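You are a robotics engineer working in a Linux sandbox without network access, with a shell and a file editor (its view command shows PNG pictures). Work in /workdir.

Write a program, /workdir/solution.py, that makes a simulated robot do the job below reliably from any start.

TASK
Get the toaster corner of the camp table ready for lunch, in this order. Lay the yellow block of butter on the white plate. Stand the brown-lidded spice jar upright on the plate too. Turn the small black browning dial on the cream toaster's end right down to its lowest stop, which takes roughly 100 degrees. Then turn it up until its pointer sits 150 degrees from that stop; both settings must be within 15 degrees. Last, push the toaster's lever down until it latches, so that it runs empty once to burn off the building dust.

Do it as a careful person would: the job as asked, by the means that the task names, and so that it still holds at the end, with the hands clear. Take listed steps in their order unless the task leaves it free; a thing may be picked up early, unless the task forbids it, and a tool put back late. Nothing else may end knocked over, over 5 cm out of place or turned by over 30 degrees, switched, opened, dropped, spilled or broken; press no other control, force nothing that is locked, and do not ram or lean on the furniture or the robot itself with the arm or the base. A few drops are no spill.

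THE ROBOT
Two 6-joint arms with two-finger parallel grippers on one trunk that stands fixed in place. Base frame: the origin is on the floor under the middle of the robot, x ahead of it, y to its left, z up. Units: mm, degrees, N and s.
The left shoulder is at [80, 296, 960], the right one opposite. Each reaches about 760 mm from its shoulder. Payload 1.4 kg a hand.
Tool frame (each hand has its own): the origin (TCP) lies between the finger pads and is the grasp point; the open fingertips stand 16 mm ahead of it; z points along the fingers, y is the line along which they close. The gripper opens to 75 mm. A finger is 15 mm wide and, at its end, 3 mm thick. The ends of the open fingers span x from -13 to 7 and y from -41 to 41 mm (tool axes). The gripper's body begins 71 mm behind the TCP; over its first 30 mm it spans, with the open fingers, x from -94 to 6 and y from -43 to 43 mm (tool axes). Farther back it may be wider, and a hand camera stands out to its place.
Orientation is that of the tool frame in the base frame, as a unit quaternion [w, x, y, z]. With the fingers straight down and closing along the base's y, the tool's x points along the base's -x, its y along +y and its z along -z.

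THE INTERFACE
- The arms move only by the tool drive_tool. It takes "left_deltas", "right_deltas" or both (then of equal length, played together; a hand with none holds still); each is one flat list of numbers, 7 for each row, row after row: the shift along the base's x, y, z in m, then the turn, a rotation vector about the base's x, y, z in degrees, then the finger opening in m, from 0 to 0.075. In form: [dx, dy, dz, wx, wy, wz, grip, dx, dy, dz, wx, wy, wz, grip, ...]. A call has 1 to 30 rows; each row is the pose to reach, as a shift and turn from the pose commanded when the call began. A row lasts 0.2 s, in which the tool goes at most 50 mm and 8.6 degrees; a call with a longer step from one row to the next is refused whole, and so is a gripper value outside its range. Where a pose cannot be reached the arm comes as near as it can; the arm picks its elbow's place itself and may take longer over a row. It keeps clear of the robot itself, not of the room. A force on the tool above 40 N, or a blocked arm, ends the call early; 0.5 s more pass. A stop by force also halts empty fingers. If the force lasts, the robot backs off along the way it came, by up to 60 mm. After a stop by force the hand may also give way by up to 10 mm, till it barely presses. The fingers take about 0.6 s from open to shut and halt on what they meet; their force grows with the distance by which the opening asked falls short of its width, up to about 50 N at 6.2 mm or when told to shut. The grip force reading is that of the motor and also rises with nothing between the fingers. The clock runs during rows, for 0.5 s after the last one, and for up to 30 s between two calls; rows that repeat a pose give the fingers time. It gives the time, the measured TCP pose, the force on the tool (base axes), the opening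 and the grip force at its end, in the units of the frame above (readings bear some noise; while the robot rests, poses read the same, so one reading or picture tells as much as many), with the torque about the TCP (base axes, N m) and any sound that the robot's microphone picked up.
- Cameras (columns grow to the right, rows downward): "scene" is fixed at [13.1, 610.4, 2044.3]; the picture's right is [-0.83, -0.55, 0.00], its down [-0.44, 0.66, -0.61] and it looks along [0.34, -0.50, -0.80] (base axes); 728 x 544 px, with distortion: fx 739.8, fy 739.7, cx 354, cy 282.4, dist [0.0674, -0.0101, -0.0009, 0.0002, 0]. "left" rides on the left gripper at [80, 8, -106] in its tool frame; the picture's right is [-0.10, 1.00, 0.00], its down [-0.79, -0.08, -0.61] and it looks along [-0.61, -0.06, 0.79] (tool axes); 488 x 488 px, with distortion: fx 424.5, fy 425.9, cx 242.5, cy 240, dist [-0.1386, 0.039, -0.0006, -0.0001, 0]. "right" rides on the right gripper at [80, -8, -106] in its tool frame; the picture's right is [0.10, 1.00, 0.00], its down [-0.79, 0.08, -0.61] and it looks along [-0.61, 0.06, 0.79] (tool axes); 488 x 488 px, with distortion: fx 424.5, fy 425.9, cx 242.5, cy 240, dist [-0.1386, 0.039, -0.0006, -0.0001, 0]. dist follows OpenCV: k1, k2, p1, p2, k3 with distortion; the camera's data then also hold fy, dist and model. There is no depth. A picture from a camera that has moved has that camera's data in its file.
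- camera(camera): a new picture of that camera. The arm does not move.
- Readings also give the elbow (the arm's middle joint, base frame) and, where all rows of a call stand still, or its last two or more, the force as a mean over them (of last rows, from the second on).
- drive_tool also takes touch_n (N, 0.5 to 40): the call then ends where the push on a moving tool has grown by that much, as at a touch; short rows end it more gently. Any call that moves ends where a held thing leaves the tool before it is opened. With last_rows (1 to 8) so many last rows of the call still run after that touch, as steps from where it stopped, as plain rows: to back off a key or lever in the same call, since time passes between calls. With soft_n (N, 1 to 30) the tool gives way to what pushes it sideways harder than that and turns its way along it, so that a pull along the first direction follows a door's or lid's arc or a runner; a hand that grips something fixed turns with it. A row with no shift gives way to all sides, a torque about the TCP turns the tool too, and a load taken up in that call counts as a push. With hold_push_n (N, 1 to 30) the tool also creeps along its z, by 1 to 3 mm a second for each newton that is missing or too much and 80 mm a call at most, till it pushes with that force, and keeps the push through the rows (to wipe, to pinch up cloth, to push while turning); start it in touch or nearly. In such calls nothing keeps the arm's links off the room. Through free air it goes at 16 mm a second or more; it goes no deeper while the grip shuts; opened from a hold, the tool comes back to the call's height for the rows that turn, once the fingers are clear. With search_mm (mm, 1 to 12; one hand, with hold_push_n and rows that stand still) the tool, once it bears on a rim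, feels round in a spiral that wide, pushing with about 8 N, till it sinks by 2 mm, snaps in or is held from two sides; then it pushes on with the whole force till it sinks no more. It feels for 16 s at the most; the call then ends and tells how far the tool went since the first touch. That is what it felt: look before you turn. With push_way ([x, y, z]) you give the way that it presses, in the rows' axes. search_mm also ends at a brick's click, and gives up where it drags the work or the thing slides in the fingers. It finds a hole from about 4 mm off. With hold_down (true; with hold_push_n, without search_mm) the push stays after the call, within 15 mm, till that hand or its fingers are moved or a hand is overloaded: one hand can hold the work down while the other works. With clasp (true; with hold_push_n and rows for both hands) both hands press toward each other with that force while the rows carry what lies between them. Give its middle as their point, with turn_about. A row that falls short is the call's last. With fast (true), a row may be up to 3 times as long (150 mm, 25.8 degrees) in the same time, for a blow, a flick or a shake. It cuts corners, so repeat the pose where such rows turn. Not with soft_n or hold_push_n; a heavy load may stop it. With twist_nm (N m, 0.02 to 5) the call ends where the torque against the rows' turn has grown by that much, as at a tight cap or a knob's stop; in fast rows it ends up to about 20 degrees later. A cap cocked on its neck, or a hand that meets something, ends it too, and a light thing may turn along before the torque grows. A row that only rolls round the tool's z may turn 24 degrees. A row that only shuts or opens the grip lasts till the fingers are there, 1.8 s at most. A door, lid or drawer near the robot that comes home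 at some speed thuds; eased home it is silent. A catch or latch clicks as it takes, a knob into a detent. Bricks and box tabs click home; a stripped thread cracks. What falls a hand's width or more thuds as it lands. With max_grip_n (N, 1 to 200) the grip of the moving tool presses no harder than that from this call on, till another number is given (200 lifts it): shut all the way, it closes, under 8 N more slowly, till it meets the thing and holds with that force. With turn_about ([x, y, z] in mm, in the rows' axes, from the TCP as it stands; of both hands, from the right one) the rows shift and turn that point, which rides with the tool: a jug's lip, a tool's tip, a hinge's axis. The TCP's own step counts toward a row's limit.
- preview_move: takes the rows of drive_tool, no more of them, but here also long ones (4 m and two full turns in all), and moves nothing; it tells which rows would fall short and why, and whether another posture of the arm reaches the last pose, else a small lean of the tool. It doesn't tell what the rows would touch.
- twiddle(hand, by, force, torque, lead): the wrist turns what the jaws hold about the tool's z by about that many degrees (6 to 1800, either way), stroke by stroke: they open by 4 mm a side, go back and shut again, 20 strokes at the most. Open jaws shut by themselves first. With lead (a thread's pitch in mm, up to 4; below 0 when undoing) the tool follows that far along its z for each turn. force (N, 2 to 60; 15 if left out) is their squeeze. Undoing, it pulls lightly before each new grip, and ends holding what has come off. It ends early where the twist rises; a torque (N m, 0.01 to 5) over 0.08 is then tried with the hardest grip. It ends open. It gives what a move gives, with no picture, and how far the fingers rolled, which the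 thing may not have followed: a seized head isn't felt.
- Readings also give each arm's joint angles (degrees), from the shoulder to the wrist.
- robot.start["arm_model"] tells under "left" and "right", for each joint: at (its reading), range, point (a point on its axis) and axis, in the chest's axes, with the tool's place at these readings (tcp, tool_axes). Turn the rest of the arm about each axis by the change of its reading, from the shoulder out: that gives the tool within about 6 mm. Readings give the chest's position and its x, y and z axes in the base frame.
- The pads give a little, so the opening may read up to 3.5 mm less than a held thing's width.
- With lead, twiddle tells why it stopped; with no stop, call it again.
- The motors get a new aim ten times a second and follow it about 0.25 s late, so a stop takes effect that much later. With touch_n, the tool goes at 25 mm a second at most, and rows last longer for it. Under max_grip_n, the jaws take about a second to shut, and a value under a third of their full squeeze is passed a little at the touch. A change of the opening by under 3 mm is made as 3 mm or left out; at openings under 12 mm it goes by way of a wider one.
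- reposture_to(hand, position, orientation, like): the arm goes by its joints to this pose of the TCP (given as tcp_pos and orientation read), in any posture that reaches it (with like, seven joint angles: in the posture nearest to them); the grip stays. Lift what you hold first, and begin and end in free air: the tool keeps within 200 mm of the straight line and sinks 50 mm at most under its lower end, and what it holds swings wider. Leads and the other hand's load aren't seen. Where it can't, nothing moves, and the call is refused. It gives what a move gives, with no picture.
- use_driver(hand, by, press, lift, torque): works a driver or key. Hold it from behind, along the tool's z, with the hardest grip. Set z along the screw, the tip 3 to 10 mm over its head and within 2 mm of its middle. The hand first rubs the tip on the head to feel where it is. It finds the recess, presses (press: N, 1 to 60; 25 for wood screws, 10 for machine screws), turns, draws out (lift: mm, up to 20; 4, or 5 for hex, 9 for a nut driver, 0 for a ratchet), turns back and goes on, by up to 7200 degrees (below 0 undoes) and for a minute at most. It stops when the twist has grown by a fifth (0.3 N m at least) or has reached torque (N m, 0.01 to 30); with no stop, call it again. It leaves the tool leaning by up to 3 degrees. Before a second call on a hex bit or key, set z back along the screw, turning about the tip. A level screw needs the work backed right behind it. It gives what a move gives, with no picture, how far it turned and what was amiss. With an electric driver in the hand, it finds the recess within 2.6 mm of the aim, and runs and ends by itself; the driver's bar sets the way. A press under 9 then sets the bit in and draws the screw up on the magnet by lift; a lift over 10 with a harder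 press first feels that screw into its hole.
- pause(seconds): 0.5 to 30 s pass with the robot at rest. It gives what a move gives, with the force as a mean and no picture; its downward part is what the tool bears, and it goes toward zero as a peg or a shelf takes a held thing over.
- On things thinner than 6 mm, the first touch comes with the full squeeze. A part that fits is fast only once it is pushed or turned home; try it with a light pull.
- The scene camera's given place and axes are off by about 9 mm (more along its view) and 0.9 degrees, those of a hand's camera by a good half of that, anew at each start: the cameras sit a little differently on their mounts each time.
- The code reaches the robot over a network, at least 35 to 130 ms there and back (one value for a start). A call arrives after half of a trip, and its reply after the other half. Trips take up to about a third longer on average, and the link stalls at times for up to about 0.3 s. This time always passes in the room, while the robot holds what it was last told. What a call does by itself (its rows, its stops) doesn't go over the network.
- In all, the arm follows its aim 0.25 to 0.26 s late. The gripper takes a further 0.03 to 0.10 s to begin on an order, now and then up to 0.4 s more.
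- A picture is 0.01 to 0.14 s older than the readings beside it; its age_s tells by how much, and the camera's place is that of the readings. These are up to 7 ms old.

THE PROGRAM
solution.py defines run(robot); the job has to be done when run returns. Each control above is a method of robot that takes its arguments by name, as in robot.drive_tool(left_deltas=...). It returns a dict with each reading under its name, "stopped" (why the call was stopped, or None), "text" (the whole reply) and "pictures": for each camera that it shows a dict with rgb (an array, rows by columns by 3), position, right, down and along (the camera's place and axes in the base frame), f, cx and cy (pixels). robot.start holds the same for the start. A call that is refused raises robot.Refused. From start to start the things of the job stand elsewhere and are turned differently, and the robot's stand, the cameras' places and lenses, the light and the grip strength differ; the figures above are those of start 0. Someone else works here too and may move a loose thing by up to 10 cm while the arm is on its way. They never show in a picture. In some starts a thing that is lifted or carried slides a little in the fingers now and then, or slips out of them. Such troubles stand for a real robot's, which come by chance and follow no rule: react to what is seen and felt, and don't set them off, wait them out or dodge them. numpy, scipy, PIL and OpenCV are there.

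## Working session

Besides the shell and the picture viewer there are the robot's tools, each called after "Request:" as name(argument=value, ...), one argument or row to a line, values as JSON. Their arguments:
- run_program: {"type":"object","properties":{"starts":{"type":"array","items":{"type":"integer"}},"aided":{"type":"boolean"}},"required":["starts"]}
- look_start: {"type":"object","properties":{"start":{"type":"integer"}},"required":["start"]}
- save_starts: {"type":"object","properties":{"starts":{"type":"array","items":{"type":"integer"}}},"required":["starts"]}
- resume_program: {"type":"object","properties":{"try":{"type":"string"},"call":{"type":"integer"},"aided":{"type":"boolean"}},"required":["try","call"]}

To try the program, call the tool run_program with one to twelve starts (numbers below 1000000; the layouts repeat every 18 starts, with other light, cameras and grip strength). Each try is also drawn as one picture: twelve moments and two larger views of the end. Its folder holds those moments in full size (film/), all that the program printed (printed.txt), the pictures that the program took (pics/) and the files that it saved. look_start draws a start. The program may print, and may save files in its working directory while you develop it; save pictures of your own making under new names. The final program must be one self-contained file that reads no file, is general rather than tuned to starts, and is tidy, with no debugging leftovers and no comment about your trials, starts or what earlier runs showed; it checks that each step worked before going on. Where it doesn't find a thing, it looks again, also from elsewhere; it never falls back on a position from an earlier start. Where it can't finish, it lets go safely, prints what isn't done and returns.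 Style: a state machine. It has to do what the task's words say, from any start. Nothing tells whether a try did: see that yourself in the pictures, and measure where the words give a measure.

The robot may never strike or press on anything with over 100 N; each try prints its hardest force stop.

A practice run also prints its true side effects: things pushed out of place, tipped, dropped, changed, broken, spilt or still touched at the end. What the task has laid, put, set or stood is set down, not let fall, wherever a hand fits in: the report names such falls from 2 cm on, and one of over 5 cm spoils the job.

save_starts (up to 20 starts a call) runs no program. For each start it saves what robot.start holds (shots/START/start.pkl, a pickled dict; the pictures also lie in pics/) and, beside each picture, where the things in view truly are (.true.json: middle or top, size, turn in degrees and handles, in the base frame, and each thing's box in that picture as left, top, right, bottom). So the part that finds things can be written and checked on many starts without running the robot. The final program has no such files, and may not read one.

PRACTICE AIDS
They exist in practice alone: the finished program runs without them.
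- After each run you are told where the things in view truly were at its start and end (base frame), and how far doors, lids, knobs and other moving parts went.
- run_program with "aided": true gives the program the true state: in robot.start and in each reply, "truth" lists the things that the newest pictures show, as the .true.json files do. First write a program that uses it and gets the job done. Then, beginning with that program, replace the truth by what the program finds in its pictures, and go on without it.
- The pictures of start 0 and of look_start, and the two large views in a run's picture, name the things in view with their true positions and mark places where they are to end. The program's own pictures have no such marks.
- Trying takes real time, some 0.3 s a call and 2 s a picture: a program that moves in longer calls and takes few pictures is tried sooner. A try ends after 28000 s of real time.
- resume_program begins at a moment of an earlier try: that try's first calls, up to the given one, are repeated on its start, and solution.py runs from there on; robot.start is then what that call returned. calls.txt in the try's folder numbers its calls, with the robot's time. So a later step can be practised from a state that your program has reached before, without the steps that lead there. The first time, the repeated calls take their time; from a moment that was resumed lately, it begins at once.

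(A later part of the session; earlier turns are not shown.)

Request:
run_program(
  starts=[1084,1085,1086,1087,1088,1089,1090,1091,1092,1093,1094,1095],
)

```text
start 1084: the program ran to its end; ended at 354 s after 179 calls; force stops 0; side effects: none; picture: runs/062_start1084/film.png
truly, at the start (base frame, mm): butter middle [439.0, -37.0, 898.0], turned -13.0 degrees; dinner plate middle [512.0, 184.0, 892.0], turned 93.0 degrees; spice jar middle [543.0, -68.0, 930.0], turned -31.0 degrees; toaster browning dial middle [662.0, 20.0, 918.0], turned to 100.0 degrees (shut 0.0, open 250.0); toaster lever middle [771.0, 50.0, 1006.0], slid to -0.0 (shut 0.0, open 76.0); microwave power dial middle [380.0, 426.0, 1074.0], turned to 180.0 degrees (shut 0.0, open 180.0); lid middle [543.0, -68.0, 974.0], turned -31.0 degrees; microwave door middle [408.0, 656.0, 1021.0], turned to 0.0 degrees (shut 0.0, open 100.0); toaster cancel button middle [665.0, 80.0, 918.0], slid to -0.0 (shut 0.0, open 2.0)
truly, at the end (base frame, mm): butter middle [516.0, 211.0, 904.0], turned -11.0 degrees; dinner plate middle [512.0, 184.0, 892.0], turned 93.0 degrees; spice jar middle [487.0, 153.0, 936.0], turned -37.0 degrees; toaster browning dial middle [660.0, 18.0, 918.0], turned to 150.4 degrees (shut 0.0, open 250.0); toaster lever middle [770.0, 49.0, 931.0], slid to 75.4 (shut 0.0, open 76.0); microwave timer dial middle [380.0, 426.0, 977.0], turned to 0.0 degrees (shut 0.0, open 300.0); microwave power dial middle [380.0, 426.0, 1074.0], turned to 180.0 degrees (shut 0.0, open 180.0); lid middle [487.0, 153.0, 981.0], turned -37.0 degrees; microwave door middle [408.0, 656.0, 1021.0], turned to 0.0 degrees (shut 0.0, open 100.0)
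truly, parts that move: toaster browning dial turns from 0 (shut) to 250 (open) degrees: 100 at the start, -0 to 150.5 on the way, 150.4 at the end; toaster lever slides from 0 (shut) to 76 (open) mm: -0 at the start, -0 to 75.4 on the way, 75.4 at the end; microwave power dial turns from 0 (shut) to 180 (open) degrees: 180 at the start, 180 to 180 on the way, 180 at the end; microwave door turns from 0 (shut) to 100 (open) degrees: 0 at the start, 0 to 0 on the way, 0 at the end; toaster cancel button slides from 0 (shut) to 2 (open) mm: -0 at the start, -0 to -0 on the way, -0 at the end; microwave timer dial turns from 0 (shut) to 300 (open) degrees: 0 at the start, 0 to 0 on the way, 0 at the end
done: butter laid on the plate
done: spice jar stood on the plate
done: dial turned down to its stop
done: dial turned up by 150 degrees
done: lever latched

start 1085: the program ran to its end; ended at 311 s after 151 calls; force stops 0; side effects: none; picture: runs/062_start1085/film.png
truly, at the start (base frame, mm): butter middle [435.0, -113.0, 898.0], turned -56.0 degrees; dinner plate middle [466.0, 120.0, 892.0], turned 90.0 degrees; spice jar middle [400.0, -242.0, 930.0], turned -9.0 degrees; toaster browning dial middle [612.0, -80.0, 918.0], turned to 100.0 degrees (shut 0.0, open 250.0); toaster lever middle [721.0, -50.0, 1006.0], slid to -0.0 (shut 0.0, open 76.0); microwave power dial middle [330.0, 327.0, 1074.0], turned to 180.0 degrees (shut 0.0, open 180.0); microwave timer dial middle [330.0, 327.0, 977.0], turned to 0.0 degrees (shut 0.0, open 300.0); slice of bread middle [538.0, 332.0, 1157.0]; lid middle [400.0, -242.0, 974.0], turned -9.0 degrees; microwave door middle [358.0, 556.0, 1021.0], turned to 0.0 degrees (shut 0.0, open 100.0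); green hand towel middle [639.0, -572.0, 913.0], its own corners [[768.0, -399.0, 913.0], [526.0, -396.0, 913.0], [517.0, -737.0, 913.0], [760.0, -740.0, 913.0]], 100% lying open
truly, at the end (base frame, mm): butter middle [476.0, 147.0, 904.0], turned -21.0 degrees; dinner plate middle [466.0, 120.0, 892.0], turned 90.0 degrees; spice jar middle [452.0, 80.0, 936.0], turned -8.0 degrees; toaster lever middle [721.0, -50.0, 931.0], slid to 75.4 (shut 0.0, open 76.0); lid middle [452.0, 80.0, 981.0], turned -8.0 degrees; slice of bread middle [538.0, 332.0, 1157.0]
truly, parts that move: toaster browning dial turns from 0 (shut) to 250 (open) degrees: 100 at the start, 0 to 150.2 on the way, 150.2 at the end; toaster lever slides from 0 (shut) to 76 (open) mm: -0 at the start, -0 to 75.4 on the way, 75.4 at the end; microwave power dial turns from 0 (shut) to 180 (open) degrees: 180 at the start, 180 to 180 on the way, 180 at the end; microwave timer dial turns from 0 (shut) to 300 (open) degrees: 0 at the start, 0 to 0 on the way, 0 at the end; microwave door turns from 0 (shut) to 100 (open) degrees: 0 at the start, 0 to 0 on the way, 0 at the end; toaster cancel button slides from 0 (shut) to 2 (open) mm: -0 at the start, -0 to -0 on the way, -0 at the end
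done: butter laid on the plate
done: spice jar stood on the plate
done: dial turned down to its stop
done: dial turned up by 150 degrees
done: lever latched

start 1086: the program ran to its end; ended at 368 s after 178 calls; force stops 0; side effects: none; picture: runs/062_start1086/film.png
truly, at the start (base frame, mm): butter middle [493.0, -107.0, 898.0], turned 67.0 degrees; dinner plate middle [473.0, 115.0, 892.0], turned -3.0 degrees; spice jar middle [518.0, -208.0, 930.0], turned 145.0 degrees; toaster browning dial middle [662.0, -30.0, 918.0], turned to 100.0 degrees (shut 0.0, open 250.0); toaster lever middle [771.0, 0.0, 1006.0], slid to -0.0 (shut 0.0, open 76.0); microwave timer dial middle [380.0, 377.0, 977.0], turned to 0.0 degrees (shut 0.0, open 300.0); microwave power dial middle [380.0, 377.0, 1074.0], turned to 180.0 degrees (shut 0.0, open 180.0); lid middle [518.0, -208.0, 974.0], turned 145.0 degrees; microwave door middle [408.0, 606.0, 1021.0], turned to 0.0 degrees (shut 0.0, open 100.0); toaster cancel button middle [665.0, 30.0, 918.0], slid to -0.0 (shut 0.0, open 2.0); green hand towel middle [689.0, -522.0, 913.0], its own corners [[818.0, -349.0, 913.0], [576.0, -346.0, 913.0], [567.0, -687.0, 913.0], [810.0, -690.0, 913.0]], 100% lying open
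truly, at the end (base frame, mm): butter middle [449.0, 123.0, 904.0], turned 60.0 degrees; dinner plate middle [473.0, 115.0, 892.0], turned -4.0 degrees; spice jar middle [508.0, 91.0, 936.0], turned 150.0 degrees; toaster browning dial middle [661.0, -30.0, 918.0], turned to 149.7 degrees (shut 0.0, open 250.0); toaster lever middle [770.0, 0.0, 931.0], slid to 75.4 (shut 0.0, open 76.0); microwave timer dial middle [380.0, 377.0, 977.0], turned to 0.0 degrees (shut 0.0, open 300.0); microwave power dial middle [380.0, 377.0, 1074.0], turned to 180.0 degrees (shut 0.0, open 180.0); microwave door middle [408.0, 606.0, 1021.0], turned to 0.0 degrees (shut 0.0, open 100.0); lid middle [508.0, 91.0, 981.0], turned 150.0 degrees
truly, parts that move: toaster browning dial turns from 0 (shut) to 250 (open) degrees: 100 at the start, -0 to 153 on the way, 149.7 at the end; toaster lever slides from 0 (shut) to 76 (open) mm: -0 at the start, -0 to 75.4 on the way, 75.4 at the end; microwave timer dial turns from 0 (shut) to 300 (open) degrees: 0 at the start, 0 to 0 on the way, 0 at the end; microwave power dial turns from 0 (shut) to 180 (open) degrees: 180 at the start, 180 to 180 on the way, 180 at the end; microwave door turns from 0 (shut) to 100 (open) degrees: 0 at the start, 0 to 0 on the way, 0 at the end; toaster cancel button slides from 0 (shut) to 2 (open) mm: -0 at the start, -0 to -0 on the way, -0 at the end
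done: butter laid on the plate
done: spice jar stood on the plate
done: dial turned down to its stop
done: dial turned up by 150 degrees
done: lever latched

start 1087: the program ran to its end; ended at 320 s after 162 calls; force stops 0; side effects: none; picture: runs/062_start1087/film.png
truly, at the start (base frame, mm): butter middle [557.0, -110.0, 898.0], turned 168.0 degrees; dinner plate middle [568.0, 109.0, 892.0], turned 92.0 degrees; spice jar middle [596.0, -247.0, 930.0], turned 19.0 degrees; toaster browning dial middle [712.0, -80.0, 918.0], turned to 100.0 degrees (shut 0.0, open 250.0); toaster lever middle [821.0, -50.0, 1006.0], slid to -0.0 (shut 0.0, open 76.0); microwave timer dial middle [430.0, 327.0, 977.0], turned to 0.0 degrees (shut 0.0, open 300.0); microwave power dial middle [430.0, 327.0, 1074.0], turned to 180.0 degrees (shut 0.0, open 180.0); lid middle [596.0, -247.0, 974.0], turned 19.0 degrees; microwave door middle [458.0, 556.0, 1021.0], turned to 0.0 degrees (shut 0.0, open 100.0); slice of bread middle [638.0, 329.0, 1157.0]
truly, at the end (base frame, mm): butter middle [552.0, 129.0, 904.0], turned -140.0 degrees; dinner plate middle [568.0, 109.0, 892.0], turned 92.0 degrees; spice jar middle [600.0, 87.0, 936.0], turned 37.0 degrees; toaster browning dial middle [711.0, -79.0, 918.0], turned to 150.5 degrees (shut 0.0, open 250.0); toaster lever middle [821.0, -49.0, 931.0], slid to 75.4 (shut 0.0, open 76.0); microwave timer dial middle [430.0, 327.0, 977.0], turned to 0.0 degrees (shut 0.0, open 300.0); microwave power dial middle [430.0, 327.0, 1074.0], turned to 180.0 degrees (shut 0.0, open 180.0); microwave door middle [458.0, 556.0, 1021.0], turned to 0.0 degrees (shut 0.0, open 100.0)
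truly, parts that move: toaster browning dial turns from 0 (shut) to 250 (open) degrees: 100 at the start, -0 to 150.7 on the way, 150.5 at the end; toaster lever slides from 0 (shut) to 76 (open) mm: -0 at the start, -0 to 75.4 on the way, 75.4 at the end; microwave timer dial turns from 0 (shut) to 300 (open) degrees: 0 at the start, 0 to 0 on the way, 0 at the end; microwave power dial turns from 0 (shut) to 180 (open) degrees: 180 at the start, 180 to 180 on the way, 180 at the end; microwave door turns from 0 (shut) to 100 (open) degrees: 0 at the start, 0 to 0 on the way, 0 at the end; toaster cancel button slides from 0 (shut) to 2 (open) mm: -0 at the start, -0 to -0 on the way, -0 at the end
done: butter laid on the plate
done: spice jar stood on the plate
done: dial turned down to its stop
done: dial turned up by 150 degrees
done: lever latched

start 1088: the program ran to its end; ended at 339 s after 181 calls; force stops 1, the hardest at 40 N; side effects: none; picture: runs/062_start1088/film.png
truly, at the start (base frame, mm): butter middle [472.0, 0.0, 898.0], turned -153.0 degrees; dinner plate middle [510.0, 230.0, 892.0], turned 180.0 degrees; spice jar middle [449.0, -130.0, 930.0], turned 89.0 degrees; toaster browning dial middle [662.0, 20.0, 918.0], turned to 100.0 degrees (shut 0.0, open 250.0); toaster lever middle [771.0, 50.0, 1006.0], slid to -0.0 (shut 0.0, open 76.0); microwave timer dial middle [380.0, 426.0, 977.0], turned to 0.0 degrees (shut 0.0, open 300.0); microwave power dial middle [380.0, 426.0, 1074.0], turned to 180.0 degrees (shut 0.0, open 180.0); lid middle [449.0, -130.0, 974.0], turned 89.0 degrees; microwave door middle [408.0, 656.0, 1021.0], turned to 0.0 degrees (shut 0.0, open 100.0); toaster cancel button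 middle [665.0, 80.0, 918.0], slid to -0.0 (shut 0.0, open 2.0)
truly, at the end (base frame, mm): butter middle [502.0, 254.0, 904.0], turned -162.0 degrees; dinner plate middle [510.0, 230.0, 892.0], turned -180.0 degrees; spice jar middle [520.0, 183.0, 936.0], turned 94.0 degrees; toaster browning dial middle [661.0, 19.0, 918.0], turned to 150.5 degrees (shut 0.0, open 250.0); toaster lever middle [770.0, 49.0, 931.0], slid to 75.4 (shut 0.0, open 76.0); microwave timer dial middle [380.0, 426.0, 977.0], turned to 0.0 degrees (shut 0.0, open 300.0); microwave power dial middle [380.0, 426.0, 1074.0], turned to 180.0 degrees (shut 0.0, open 180.0); lid middle [520.0, 183.0, 981.0], turned 94.0 degrees; microwave door middle [408.0, 656.0, 1021.0], turned to 0.0 degrees (shut 0.0, open 100.0)
truly, parts that move: toaster browning dial turns from 0 (shut) to 250 (open) degrees: 100 at the start, -0 to 154 on the way, 150.5 at the end; toaster lever slides from 0 (shut) to 76 (open) mm: -0 at the start, -0 to 75.4 on the way, 75.4 at the end; microwave timer dial turns from 0 (shut) to 300 (open) degrees: 0 at the start, 0 to 0 on the way, 0 at the end; microwave power dial turns from 0 (shut) to 180 (open) degrees: 180 at the start, 180 to 180 on the way, 180 at the end; microwave door turns from 0 (shut) to 100 (open) degrees: 0 at the start, 0 to 0 on the way, 0 at the end; toaster cancel button slides from 0 (shut) to 2 (open) mm: -0 at the start, -0 to -0 on the way, -0 at the end
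done: butter laid on the plate
done: spice jar stood on the plate
done: dial turned down to its stop
done: dial turned up by 150 degrees
PRESS_LEVER: the left arm was stopped: stopped in row 14 (left hand): the force on the tool passed its limit at 40 N (the readings are from after the stop); the commanded pose is now the measured one
done: lever latched

start 1089: the program ran to its end; ended at 298 s after 140 calls; force stops 1, the hardest at 43 N; side effects: none; picture: runs/062_start1089/film.png
truly, at the start (base frame, mm): butter middle [366.0, -152.0, 898.0], turned 36.0 degrees; dinner plate middle [460.0, 130.0, 892.0], turned 180.0 degrees; spice jar middle [482.0, -211.0, 930.0], turned -28.0 degrees; toaster browning dial middle [612.0, -80.0, 918.0], turned to 100.0 degrees (shut 0.0, open 250.0); toaster lever middle [721.0, -50.0, 1006.0], slid to -0.0 (shut 0.0, open 76.0); microwave power dial middle [330.0, 327.0, 1074.0], turned to 180.0 degrees (shut 0.0, open 180.0); microwave timer dial middle [330.0, 327.0, 977.0], turned to 0.0 degrees (shut 0.0, open 300.0); slice of bread middle [431.0, 431.0, 1157.0]; microwave door middle [358.0, 556.0, 1021.0], turned to 0.0 degrees (shut 0.0, open 100.0); slice of bread middle [431.0, 571.0, 1157.0]; lid middle [482.0, -211.0, 974.0], turned -28.0 degrees; green hand towel middle [639.0, -572.0, 913.0], its own corners [[768.0, -399.0, 913.0], [526.0, -396.0, 913.0], [517.0, -737.0, 913.0], [760.0, -740.0, 913.0]], 100% lying open
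truly, at the end (base frame, mm): butter middle [439.0, 147.0, 904.0], turned 60.0 degrees; dinner plate middle [460.0, 130.0, 892.0], turned -180.0 degrees; spice jar middle [503.0, 122.0, 936.0], turned -28.0 degrees; toaster browning dial middle [612.0, -80.0, 918.0], turned to 149.9 degrees (shut 0.0, open 250.0); toaster lever middle [721.0, -50.0, 931.0], slid to 75.4 (shut 0.0, open 76.0); microwave timer dial middle [330.0, 327.0, 977.0], turned to 0.0 degrees (shut 0.0, open 300.0); microwave power dial middle [330.0, 327.0, 1074.0], turned to 180.0 degrees (shut 0.0, open 180.0); microwave door middle [358.0, 556.0, 1021.0], turned to 0.0 degrees (shut 0.0, open 100.0); slice of bread middle [431.0, 431.0, 1157.0]; lid middle [503.0, 122.0, 981.0], turned -28.0 degrees; slice of bread middle [431.0, 571.0, 1157.0]
truly, parts that move: toaster browning dial turns from 0 (shut) to 250 (open) degrees: 100 at the start, -0 to 150 on the way, 149.9 at the end; toaster lever slides from 0 (shut) to 76 (open) mm: -0 at the start, -0 to 75.4 on the way, 75.4 at the end; microwave power dial turns from 0 (shut) to 180 (open) degrees: 180 at the start, 180 to 180 on the way, 180 at the end; microwave timer dial turns from 0 (shut) to 300 (open) degrees: 0 at the start, 0 to 0 on the way, 0 at the end; microwave door turns from 0 (shut) to 100 (open) degrees: 0 at the start, 0 to 0 on the way, 0 at the end; toaster cancel button slides from 0 (shut) to 2 (open) mm: -0 at the start, -0 to -0 on the way, -0 at the end
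done: butter laid on the plate
done: spice jar stood on the plate
done: dial turned down to its stop
done: dial turned up by 150 degrees
PRESS_LEVER: the right arm was stopped: stopped in row 19 (right hand): the force on the tool passed its limit at 43 N (the readings are from after the stop); the commanded pose is now the measured one
done: lever latched

start 1090: the program ran to its end; ended at 476 s after 137 calls; force stops 0; side effects: none; picture: runs/062_start1090/film.png
truly, at the start (base frame, mm): butter middle [446.0, -58.0, 898.0], turned -14.0 degrees; dinner plate middle [472.0, 143.0, 892.0], turned 2.0 degrees; spice jar middle [547.0, -208.0, 930.0], turned -108.0 degrees; toaster browning dial middle [662.0, -30.0, 918.0], turned to 100.0 degrees (shut 0.0, open 250.0); toaster lever middle [771.0, 0.0, 1006.0], slid to -0.0 (shut 0.0, open 76.0); microwave timer dial middle [380.0, 377.0, 977.0], turned to 0.0 degrees (shut 0.0, open 300.0); microwave power dial middle [380.0, 377.0, 1074.0], turned to 180.0 degrees (shut 0.0, open 180.0); lid middle [547.0, -208.0, 974.0], turned -108.0 degrees; microwave door middle [408.0, 606.0, 1021.0], turned to 0.0 degrees (shut 0.0, open 100.0); toaster cancel button middle [665.0, 30.0, 918.0], slid to -0.0 (shut 0.0, open 2.0); slice of bread middle [588.0, 414.0, 1157.0]; green hand towel middle [689.0, -522.0, 913.0], its own corners [[818.0, -349.0, 913.0], [576.0, -346.0, 913.0], [567.0, -687.0, 913.0], [810.0, -690.0, 913.0]], 100% lying open
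truly, at the end (base frame, mm): butter middle [481.0, 171.0, 904.0], turned -10.0 degrees; dinner plate middle [472.0, 143.0, 892.0], turned 2.0 degrees; spice jar middle [547.0, -208.0, 930.0], turned -108.0 degrees; toaster browning dial middle [662.0, -30.0, 918.0], turned to 100.0 degrees (shut 0.0, open 250.0); toaster lever middle [771.0, 0.0, 1006.0], slid to -0.0 (shut 0.0, open 76.0); microwave timer dial middle [380.0, 377.0, 977.0], turned to 0.0 degrees (shut 0.0, open 300.0); microwave power dial middle [380.0, 377.0, 1074.0], turned to 180.0 degrees (shut 0.0, open 180.0); lid middle [547.0, -208.0, 974.0], turned -108.0 degrees; microwave door middle [408.0, 606.0, 1021.0], turned to 0.0 degrees (shut 0.0, open 100.0)
truly, parts that move: toaster browning dial turns from 0 (shut) to 250 (open) degrees: 100 at the start, 100 to 100 on the way, 100 at the end; toaster lever slides from 0 (shut) to 76 (open) mm: -0 at the start, -0 to -0 on the way, -0 at the end; microwave timer dial turns from 0 (shut) to 300 (open) degrees: 0 at the start, 0 to 0 on the way, 0 at the end; microwave power dial turns from 0 (shut) to 180 (open) degrees: 180 at the start, 180 to 180 on the way, 180 at the end; microwave door turns from 0 (shut) to 100 (open) degrees: 0 at the start, 0 to 0 on the way, 0 at the end; toaster cancel button slides from 0 (shut) to 2 (open) mm: -0 at the start, -0 to -0 on the way, -0 at the end
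PICK: the butter is 44 mm from where it was
PICK: the butter is 43 mm from where it was
PICK: the butter is 44 mm from where it was
PICK: the butter is 43 mm from where it was
PICK: the butter is 44 mm from where it was
PICK: the butter does not lie as it was thought to
PICK: the butter is 56 mm from where it was
not done: butter laid on the plate; spice jar stood on the plate; dial turned down to its stop; dial turned up by 150 degrees; lever latched

start 1091: the program ran to its end; ended at 640 s after 311 calls; force stops 0; side effects: none; picture: runs/062_start1091/film.png
truly, at the start (base frame, mm): butter middle [538.0, -125.0, 898.0], turned -29.0 degrees; dinner plate middle [495.0, 162.0, 892.0], turned 91.0 degrees; spice jar middle [438.0, -139.0, 930.0], turned -136.0 degrees; toaster browning dial middle [662.0, 20.0, 918.0], turned to 100.0 degrees (shut 0.0, open 250.0); toaster lever middle [771.0, 50.0, 1006.0], slid to -0.0 (shut 0.0, open 76.0); microwave timer dial middle [380.0, 426.0, 977.0], turned to 0.0 degrees (shut 0.0, open 300.0); lid middle [438.0, -139.0, 974.0], turned -136.0 degrees; microwave power dial middle [380.0, 426.0, 1074.0], turned to 180.0 degrees (shut 0.0, open 180.0); microwave door middle [408.0, 656.0, 1021.0], turned to 0.0 degrees (shut 0.0, open 100.0); green hand towel middle [689.0, -472.0, 913.0], its own corners [[818.0, -299.0, 913.0], [576.0, -296.0, 913.0], [567.0, -637.0, 913.0], [810.0, -640.0, 913.0]], 100% lying open; toaster cancel button middle [665.0, 80.0, 918.0], slid to -0.0 (shut 0.0, open 2.0)
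truly, at the end (base frame, mm): butter middle [491.0, 183.0, 904.0], turned 21.0 degrees; dinner plate middle [495.0, 162.0, 892.0], turned 91.0 degrees; spice jar middle [517.0, 117.0, 936.0], turned -137.0 degrees; toaster browning dial middle [661.0, 22.0, 918.0], turned to 150.2 degrees (shut 0.0, open 250.0); toaster lever middle [771.0, 51.0, 931.0], slid to 75.4 (shut 0.0, open 76.0); microwave timer dial middle [380.0, 426.0, 977.0], turned to 0.0 degrees (shut 0.0, open 300.0); microwave power dial middle [380.0, 426.0, 1074.0], turned to 180.0 degrees (shut 0.0, open 180.0); lid middle [517.0, 117.0, 981.0], turned -137.0 degrees; microwave door middle [408.0, 656.0, 1021.0], turned to 0.0 degrees (shut 0.0, open 100.0)
truly, parts that move: toaster browning dial turns from 0 (shut) to 250 (open) degrees: 100 at the start, -0 to 151.3 on the way, 150.2 at the end; toaster lever slides from 0 (shut) to 76 (open) mm: -0 at the start, -0 to 75.4 on the way, 75.4 at the end; microwave timer dial turns from 0 (shut) to 300 (open) degrees: 0 at the start, 0 to 0 on the way, 0 at the end; microwave power dial turns from 0 (shut) to 180 (open) degrees: 180 at the start, 180 to 180 on the way, 180 at the end; microwave door turns from 0 (shut) to 100 (open) degrees: 0 at the start, 0 to 0 on the way, 0 at the end; toaster cancel button slides from 0 (shut) to 2 (open) mm: -0 at the start, -0 to -0 on the way, -0 at the end
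done: butter laid on the plate
PICK: the jar is 22 mm from where it was
the jar is set down again: it has slid in the fingers
PICK: the jar is 33 mm from where it was
PICK: the jar is 27 mm from where it was
done: spice jar stood on the plate
done: dial turned down to its stop
done: dial turned up by 150 degrees
done: lever latched

start 1092: the program ran to its end; ended at 413 s after 197 calls; force stops 0; side effects: none; picture: runs/062_start1092/film.png
truly, at the start (base frame, mm): butter middle [460.0, 10.0, 898.0], turned -78.0 degrees; dinner plate middle [560.0, 230.0, 892.0], turned 180.0 degrees; spice jar middle [490.0, -148.0, 930.0], turned -65.0 degrees; toaster browning dial middle [712.0, 20.0, 918.0], turned to 100.0 degrees (shut 0.0, open 250.0); toaster lever middle [821.0, 50.0, 1006.0], slid to -0.0 (shut 0.0, open 76.0); lid middle [490.0, -148.0, 974.0], turned -65.0 degrees; microwave power dial middle [430.0, 426.0, 1074.0], turned to 180.0 degrees (shut 0.0, open 180.0); microwave door middle [458.0, 656.0, 1021.0], turned to 0.0 degrees (shut 0.0, open 100.0)
truly, at the end (base frame, mm): butter middle [563.0, 260.0, 904.0], turned -21.0 degrees; dinner plate middle [560.0, 230.0, 892.0], turned -180.0 degrees; spice jar middle [544.0, 193.0, 936.0], turned -18.0 degrees; toaster browning dial middle [712.0, 21.0, 918.0], turned to 150.4 degrees (shut 0.0, open 250.0); toaster lever middle [821.0, 50.0, 931.0], slid to 75.4 (shut 0.0, open 76.0); microwave timer dial middle [430.0, 426.0, 977.0], turned to 0.0 degrees (shut 0.0, open 300.0); microwave power dial middle [430.0, 426.0, 1074.0], turned to 180.0 degrees (shut 0.0, open 180.0); lid middle [544.0, 193.0, 981.0], turned -18.0 degrees
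truly, parts that move: toaster browning dial turns from 0 (shut) to 250 (open) degrees: 100 at the start, 0 to 150.6 on the way, 150.4 at the end; toaster lever slides from 0 (shut) to 76 (open) mm: -0 at the start, -0 to 75.4 on the way, 75.4 at the end; microwave power dial turns from 0 (shut) to 180 (open) degrees: 180 at the start, 180 to 180 on the way, 180 at the end; microwave door turns from 0 (shut) to 100 (open) degrees: 0 at the start, 0 to 0 on the way, 0 at the end; microwave timer dial turns from 0 (shut) to 300 (open) degrees: 0 at the start, 0 to 0 on the way, 0 at the end; toaster cancel button slides from 0 (shut) to 2 (open) mm: -0 at the start, -0 to -0 on the way, -0 at the end
PICK: the butter is not in sight where it was
done: butter laid on the plate
done: spice jar stood on the plate
done: dial turned down to its stop
done: dial turned up by 150 degrees
done: lever latched

start 1093: the program ran to its end; ended at 338 s after 168 calls; force stops 0; side effects: none; picture: runs/062_start1093/film.png
truly, at the start (base frame, mm): butter middle [456.0, 5.0, 898.0], turned 122.0 degrees; dinner plate middle [524.0, 221.0, 892.0], turned -2.0 degrees; spice jar middle [583.0, -8.0, 930.0], turned -129.0 degrees; toaster browning dial middle [712.0, 20.0, 918.0], turned to 100.0 degrees (shut 0.0, open 250.0); toaster lever middle [821.0, 50.0, 1006.0], slid to -0.0 (shut 0.0, open 76.0); lid middle [583.0, -8.0, 974.0], turned -129.0 degrees
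truly, at the end (base frame, mm): butter middle [530.0, 249.0, 904.0], turned 170.0 degrees; dinner plate middle [524.0, 221.0, 892.0], turned -2.0 degrees; spice jar middle [516.0, 182.0, 936.0], turned -104.0 degrees; toaster browning dial middle [712.0, 17.0, 918.0], turned to 150.5 degrees (shut 0.0, open 250.0); toaster lever middle [821.0, 48.0, 931.0], slid to 75.4 (shut 0.0, open 76.0); lid middle [516.0, 182.0, 981.0], turned -104.0 degrees
truly, parts that move: toaster browning dial turns from 0 (shut) to 250 (open) degrees: 100 at the start, 0 to 150.7 on the way, 150.5 at the end; toaster lever slides from 0 (shut) to 76 (open) mm: -0 at the start, -0 to 75.4 on the way, 75.4 at the end; toaster cancel button slides from 0 (shut) to 2 (open) mm: -0 at the start, -0 to -0 on the way, -0 at the end
done: butter laid on the plate
done: spice jar stood on the plate
done: dial turned down to its stop
done: dial turned up by 150 degrees
done: lever latched

start 1094: the program ran to its end; ended at 324 s after 162 calls; force stops 0; side effects: none; picture: runs/062_start1094/film.png
truly, at the start (base frame, mm): butter middle [466.0, 12.0, 898.0], turned -13.0 degrees; dinner plate middle [426.0, 234.0, 892.0], turned -175.0 degrees; spice jar middle [478.0, -73.0, 930.0], turned 155.0 degrees; toaster browning dial middle [612.0, 20.0, 918.0], turned to 100.0 degrees (shut 0.0, open 250.0); toaster lever middle [721.0, 50.0, 1006.0], slid to -0.0 (shut 0.0, open 76.0); microwave power dial middle [330.0, 426.0, 1074.0], turned to 180.0 degrees (shut 0.0, open 180.0); microwave timer dial middle [330.0, 426.0, 977.0], turned to 0.0 degrees (shut 0.0, open 300.0); microwave door middle [358.0, 656.0, 1021.0], turned to 0.0 degrees (shut 0.0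, open 100.0); toaster cancel button middle [615.0, 80.0, 918.0], slid to -0.0 (shut 0.0, open 2.0); slice of bread middle [608.0, 531.0, 1157.0]; lid middle [478.0, -73.0, 974.0], turned 155.0 degrees; green hand towel middle [639.0, -472.0, 913.0], its own corners [[768.0, -299.0, 913.0], [526.0, -296.0, 913.0], [517.0, -637.0, 913.0], [760.0, -640.0, 913.0]], 100% lying open
truly, at the end (base frame, mm): butter middle [433.0, 265.0, 904.0], turned -9.0 degrees; dinner plate middle [426.0, 234.0, 892.0], turned -175.0 degrees; spice jar middle [425.0, 200.0, 936.0], turned 154.0 degrees; toaster browning dial middle [611.0, 20.0, 918.0], turned to 150.5 degrees (shut 0.0, open 250.0); toaster lever middle [721.0, 50.0, 931.0], slid to 75.4 (shut 0.0, open 76.0); microwave timer dial middle [330.0, 426.0, 977.0], turned to 0.0 degrees (shut 0.0, open 300.0); microwave power dial middle [330.0, 426.0, 1074.0], turned to 180.0 degrees (shut 0.0, open 180.0); lid middle [425.0, 200.0, 981.0], turned 154.0 degrees; microwave door middle [358.0, 656.0, 1021.0], turned to 0.0 degrees (shut 0.0, open 100.0)
truly, parts that move: toaster browning dial turns from 0 (shut) to 250 (open) degrees: 100 at the start, -0 to 150.7 on the way, 150.5 at the end; toaster lever slides from 0 (shut) to 76 (open) mm: -0 at the start, -0 to 75.4 on the way, 75.4 at the end; microwave power dial turns from 0 (shut) to 180 (open) degrees: 180 at the start, 180 to 180 on the way, 180 at the end; microwave timer dial turns from 0 (shut) to 300 (open) degrees: 0 at the start, 0 to 0 on the way, 0 at the end; microwave door turns from 0 (shut) to 100 (open) degrees: 0 at the start, 0 to 0 on the way, 0 at the end; toaster cancel button slides from 0 (shut) to 2 (open) mm: -0 at the start, -0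 to -0 on the way, -0 at the end
done: butter laid on the plate
done: spice jar stood on the plate
done: dial turned down to its stop
done: dial turned up by 150 degrees
done: lever latched

start 1095: the program ran to its end; ended at 324 s after 156 calls; force stops 0; side effects: none; picture: runs/062_start1095/film.png
truly, at the start (base frame, mm): butter middle [399.0, -98.0, 898.0], turned -81.0 degrees; dinner plate middle [510.0, 130.0, 892.0], turned 180.0 degrees; spice jar middle [533.0, -110.0, 930.0], turned -68.0 degrees; toaster browning dial middle [662.0, -80.0, 918.0], turned to 100.0 degrees (shut 0.0, open 250.0); toaster lever middle [771.0, -50.0, 1006.0], slid to -0.0 (shut 0.0, open 76.0); microwave door middle [408.0, 556.0, 1021.0], turned to 0.0 degrees (shut 0.0, open 100.0); microwave power dial middle [380.0, 327.0, 1074.0], turned to 180.0 degrees (shut 0.0, open 180.0); microwave timer dial middle [380.0, 327.0, 977.0], turned to 0.0 degrees (shut 0.0, open 300.0); lid middle [533.0, -110.0, 974.0], turned -68.0 degrees; slice of bread middle [533.0, 431.0, 1157.0]; slice of bread middle [533.0, 571.0, 1157.0]; microwave turntable middle [573.0, 548.0, 928.0], turned to 0.0 degrees (shut 0.0, open 90.0)
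truly, at the end (base frame, mm): butter middle [515.0, 154.0, 904.0], turned -10.0 degrees; dinner plate middle [510.0, 130.0, 892.0], turned 180.0 degrees; spice jar middle [513.0, 81.0, 936.0], turned -72.0 degrees; toaster browning dial middle [660.0, -81.0, 918.0], turned to 150.3 degrees (shut 0.0, open 250.0); toaster lever middle [770.0, -50.0, 931.0], slid to 75.4 (shut 0.0, open 76.0); microwave timer dial middle [380.0, 327.0, 977.0], turned to 0.0 degrees (shut 0.0, open 300.0); microwave power dial middle [380.0, 327.0, 1074.0], turned to 180.0 degrees (shut 0.0, open 180.0); microwave door middle [408.0, 556.0, 1021.0], turned to 0.0 degrees (shut 0.0, open 100.0); lid middle [513.0, 81.0, 981.0], turned -72.0 degrees; slice of bread middle [533.0, 431.0, 1157.0]
truly, parts that move: toaster browning dial turns from 0 (shut) to 250 (open) degrees: 100 at the start, 0 to 150.4 on the way, 150.3 at the end; toaster lever slides from 0 (shut) to 76 (open) mm: -0 at the start, -0 to 75.4 on the way, 75.4 at the end; microwave door turns from 0 (shut) to 100 (open) degrees: 0 at the start, 0 to 0 on the way, 0 at the end; microwave power dial turns from 0 (shut) to 180 (open) degrees: 180 at the start, 180 to 180 on the way, 180 at the end; microwave timer dial turns from 0 (shut) to 300 (open) degrees: 0 at the start, 0 to 0 on the way, 0 at the end; microwave turntable turns from 0 (shut) to 90 (open) degrees: 0 at the start, 0 to 0 on the way, 0 at the end; toaster cancel button slides from 0 (shut) to 2 (open) mm: -0 at the start, -0 to -0 on the way, -0 at the end
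done: butter laid on the plate
done: spice jar stood on the plate
done: dial turned down to its stop
done: dial turned up by 150 degrees
done: lever latched
```

```bash
cd /workdir; ls runs/062_start1090/pics | grep png | tr '\n' ' '; ls runs/062_start1090; cat runs/062_start1090/pics/$(ls runs/062_start1090/pics | grep scene.json | tail -1) | head -c 900
```

```text
000_left.png 000_right.png 000_scene.png 004_scene.png 005_scene.png 009_right.png 016_left.png 020_scene.png 021_scene.png 022_scene.png 027_left.png 030_left.png 034_left.png 036_scene.png 038_left.png 041_scene.png 053_scene.png 054_scene.png 060_right.png 069_scene.png 070_scene.png 075_right.png 082_scene.png 083_scene.png 086_right.png 094_right.png 102_scene.png 103_scene.png 106_right.png 114_right.png 121_scene.png 122_scene.png 125_right.png 133_right.png 139_scene.png 140_scene.png 143_right.png 150_right.png 157_scene.png 158_scene.png 161_right.png 166_left.png calls.txt
film
film.png
pics
printed.txt
solution.py
{"position": [129.3, 901.2, 1805.6], "right": [-0.952, -0.3062, 0.0], "down": [-0.1794, 0.5578, -0.8104], "along": [0.2481, -0.7714, -0.5859], "f": 739.8, "cx": 354.0, "cy": 282.4, "fy": 739.7, "dist": [0.0674, -0.0101, -0.0009, 0.0002, 0], "model": "radial", "age_s": 0.109}
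```

View /workdir/runs/062_start1090/film.png

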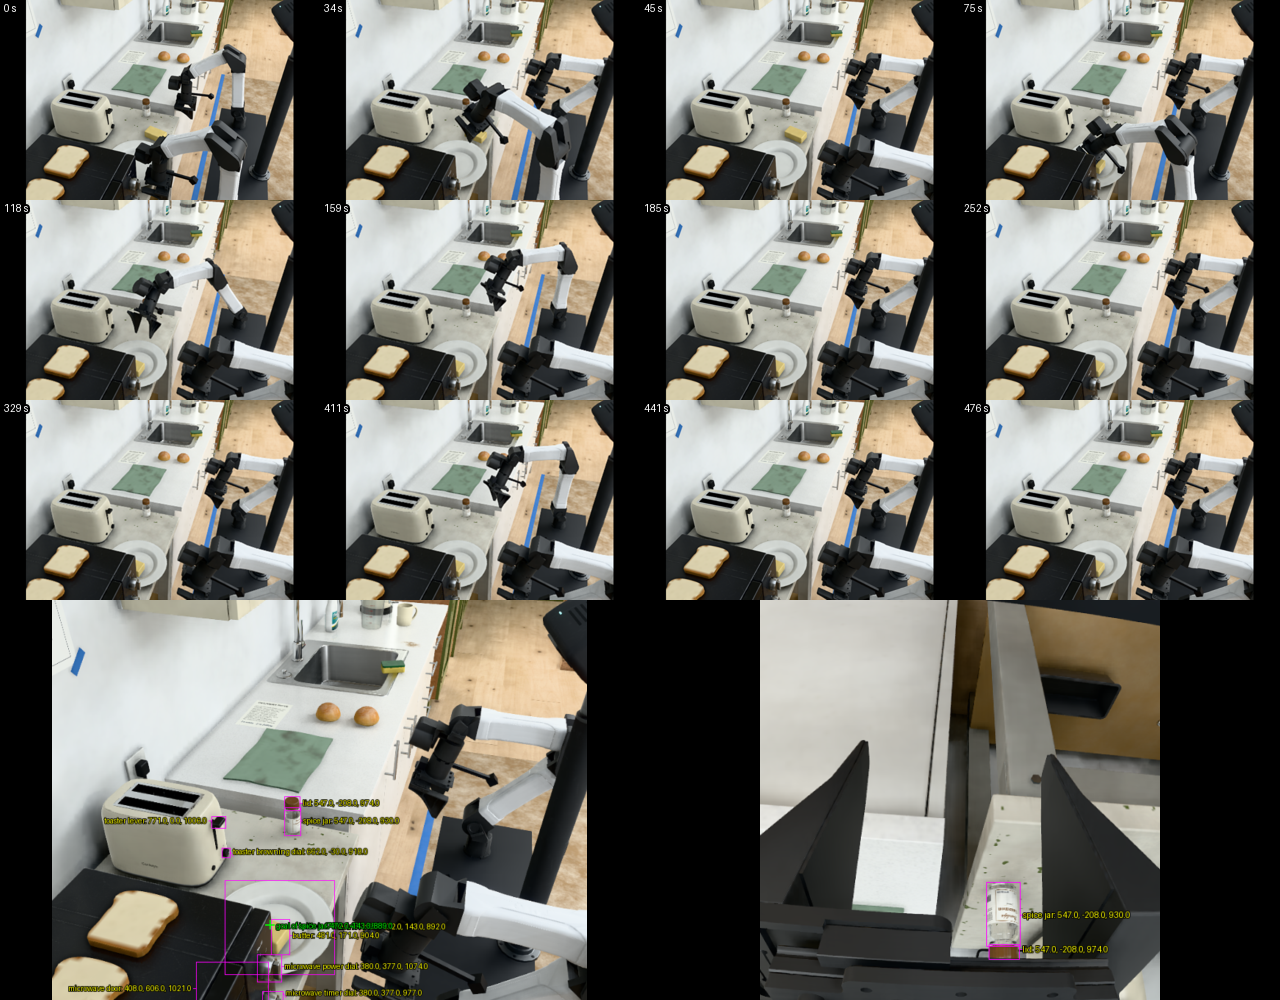

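```bash
cd /workdir && ls runs/062_start1091/pics | grep png | head -70 | tr '\n' ' '; grep -n "" runs/062_start1091/calls.txt | sed -n 1,2p; cat runs/062_start1091/pics/005_scene.json; python3 - <<'E'
import cv2,numpy as np
r='runs/062_start1090/pics/'
a=cv2.imread(r+'054_scene.png'); b=cv2.imread(r+'060_right.png'); c=cv2.imread(r+'041_scene.png')
cv2.imwrite('/tmp/o.png',np.hstack([cv2.resize(a[330:530,180:420],None,fx=2.44,fy=2.44),b,cv2.resize(c[330:530,180:420],None,fx=2.44,fy=2.44)]))
E
```

```text
000_left.png 000_right.png 000_scene.png 004_scene.png 005_scene.png 009_right.png 016_left.png 020_scene.png 021_scene.png 022_scene.png 026_right.png 028_right.png 032_right.png 034_scene.png 037_scene.png 038_right.png 040_scene.png 050_scene.png 051_scene.png 056_left.png 061_left.png 065_left.png 068_scene.png 070_scene.png 072_left.png 074_scene.png 087_scene.png 088_scene.png 093_right.png 096_right.png 103_scene.png 104_scene.png 108_right.png 112_right.png 115_right.png 117_scene.png 119_scene.png 121_right.png 126_right.png 132_scene.png 133_scene.png 138_right.png 141_right.png 148_scene.png 149_scene.png 152_right.png 160_right.png 163_right.png 169_scene.png 170_scene.png 173_right.png 181_right.png 184_right.png 187_right.png 189_scene.png 192_right.png 194_scene.png 204_scene.png 205_scene.png 208_left.png 215_right.png 217_right.png 219_right.png 225_right.png 227_right.png 232_right.png 234_right.png 241_right.png 243_right.png 249_right.png 1:1 4.6 s drive_tool
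2:2 9.4 s drive_tool
{"position": [51.3, 647.1, 2037.2], "right": [-0.838, -0.5456, 0.0], "down": [-0.4457, 0.6845, -0.5768], "along": [0.3147, -0.4834, -0.8169], "f": 739.8, "cx": 354.0, "cy": 282.4, "fy": 739.7, "dist": [0.0674, -0.0101, -0.0009, 0.0002, 0], "model": "radial", "age_s": 0.043}
```

View /tmp/o.png

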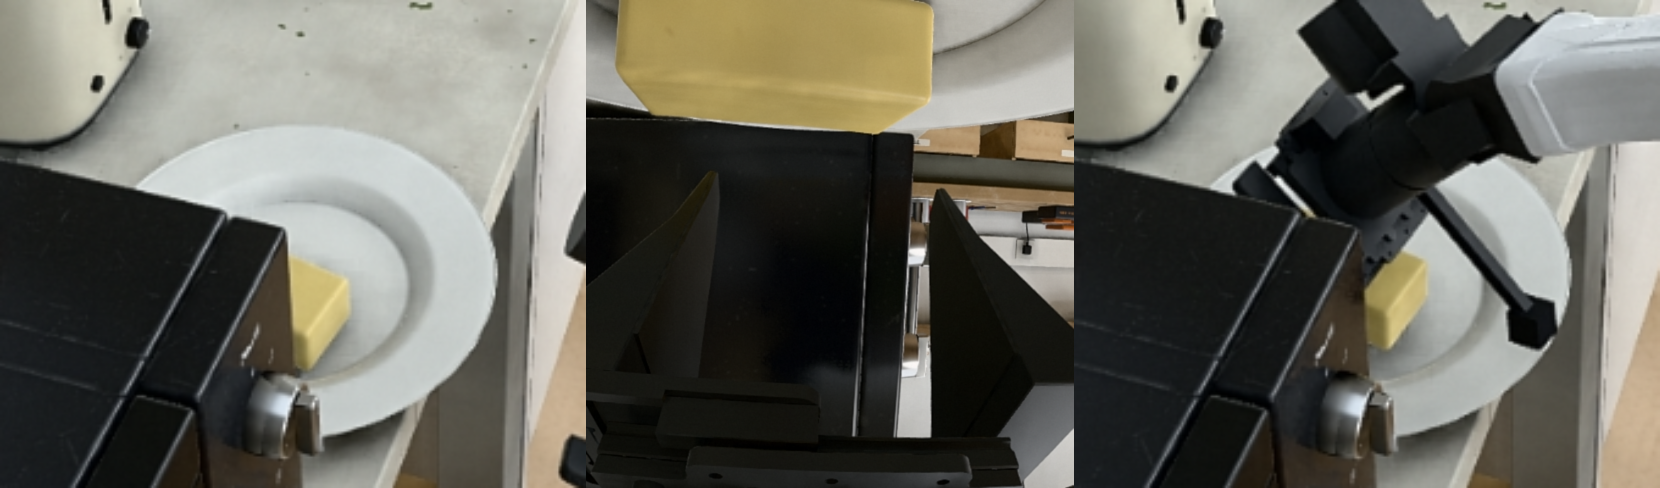

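View /workdir/runs/062_start1091/film.png

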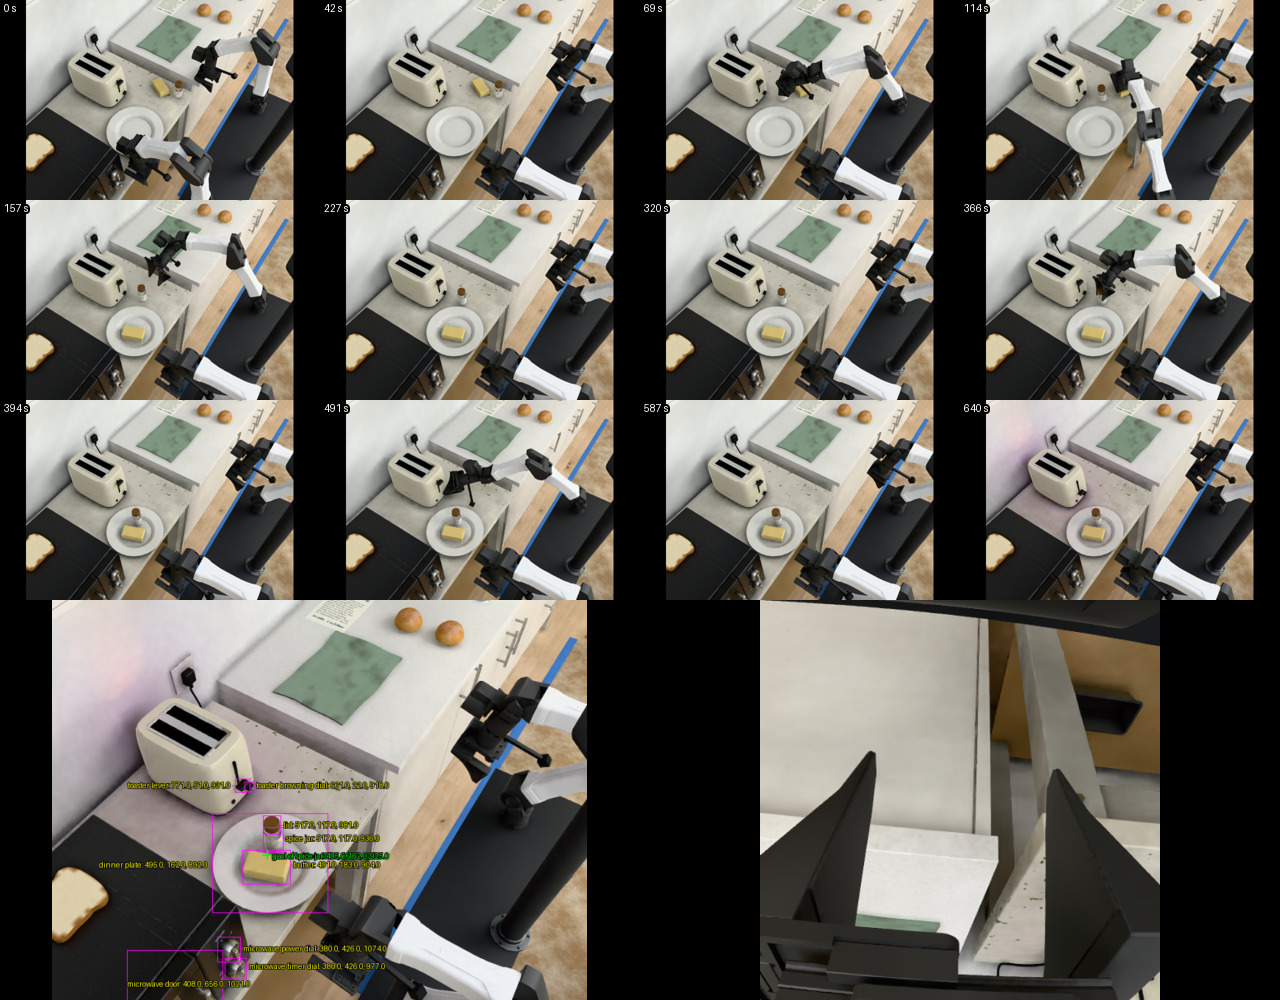

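```bash
cd /workdir && python3 - <<'E'
import cv2,numpy as np
r='runs/062_start1091/pics/'
t=[cv2.imread(r+f'{n:03d}_right.png') for n in (93,96,108,112,138,141,160,163)]
cv2.imwrite('/tmp/o.png',cv2.resize(np.vstack([np.hstack(t[:4]),np.hstack(t[4:])]),None,fx=0.8,fy=0.8,interpolation=cv2.INTER_AREA))
E
python3 - <<'E'
import json
for n in (93,96,108,112,138,141,160,163):
    j=json.load(open(f'/workdir/runs/062_start1091/pics/{n:03d}_right.json')); print(n,j['position'],j['along'])
E
```

```text
93 [534.0, -202.4, 976.9] [0.2056, 0.9761, 0.071]
96 [549.8, -164.5, 954.2] [0.206, 0.9755, 0.0771]
108 [494.5, -185.8, 978.3] [0.4558, 0.8871, 0.0734]
112 [504.1, -157.5, 957.2] [0.4488, 0.8899, 0.0819]
138 [527.1, -190.7, 979.7] [0.1876, 0.9786, 0.0839]
141 [534.6, -155.7, 955.6] [0.1794, 0.9808, 0.0761]
160 [512.9, -190.6, 979.3] [0.2661, 0.9603, 0.0837]
163 [521.4, -153.7, 954.7] [0.2602, 0.9621, 0.0806]
```

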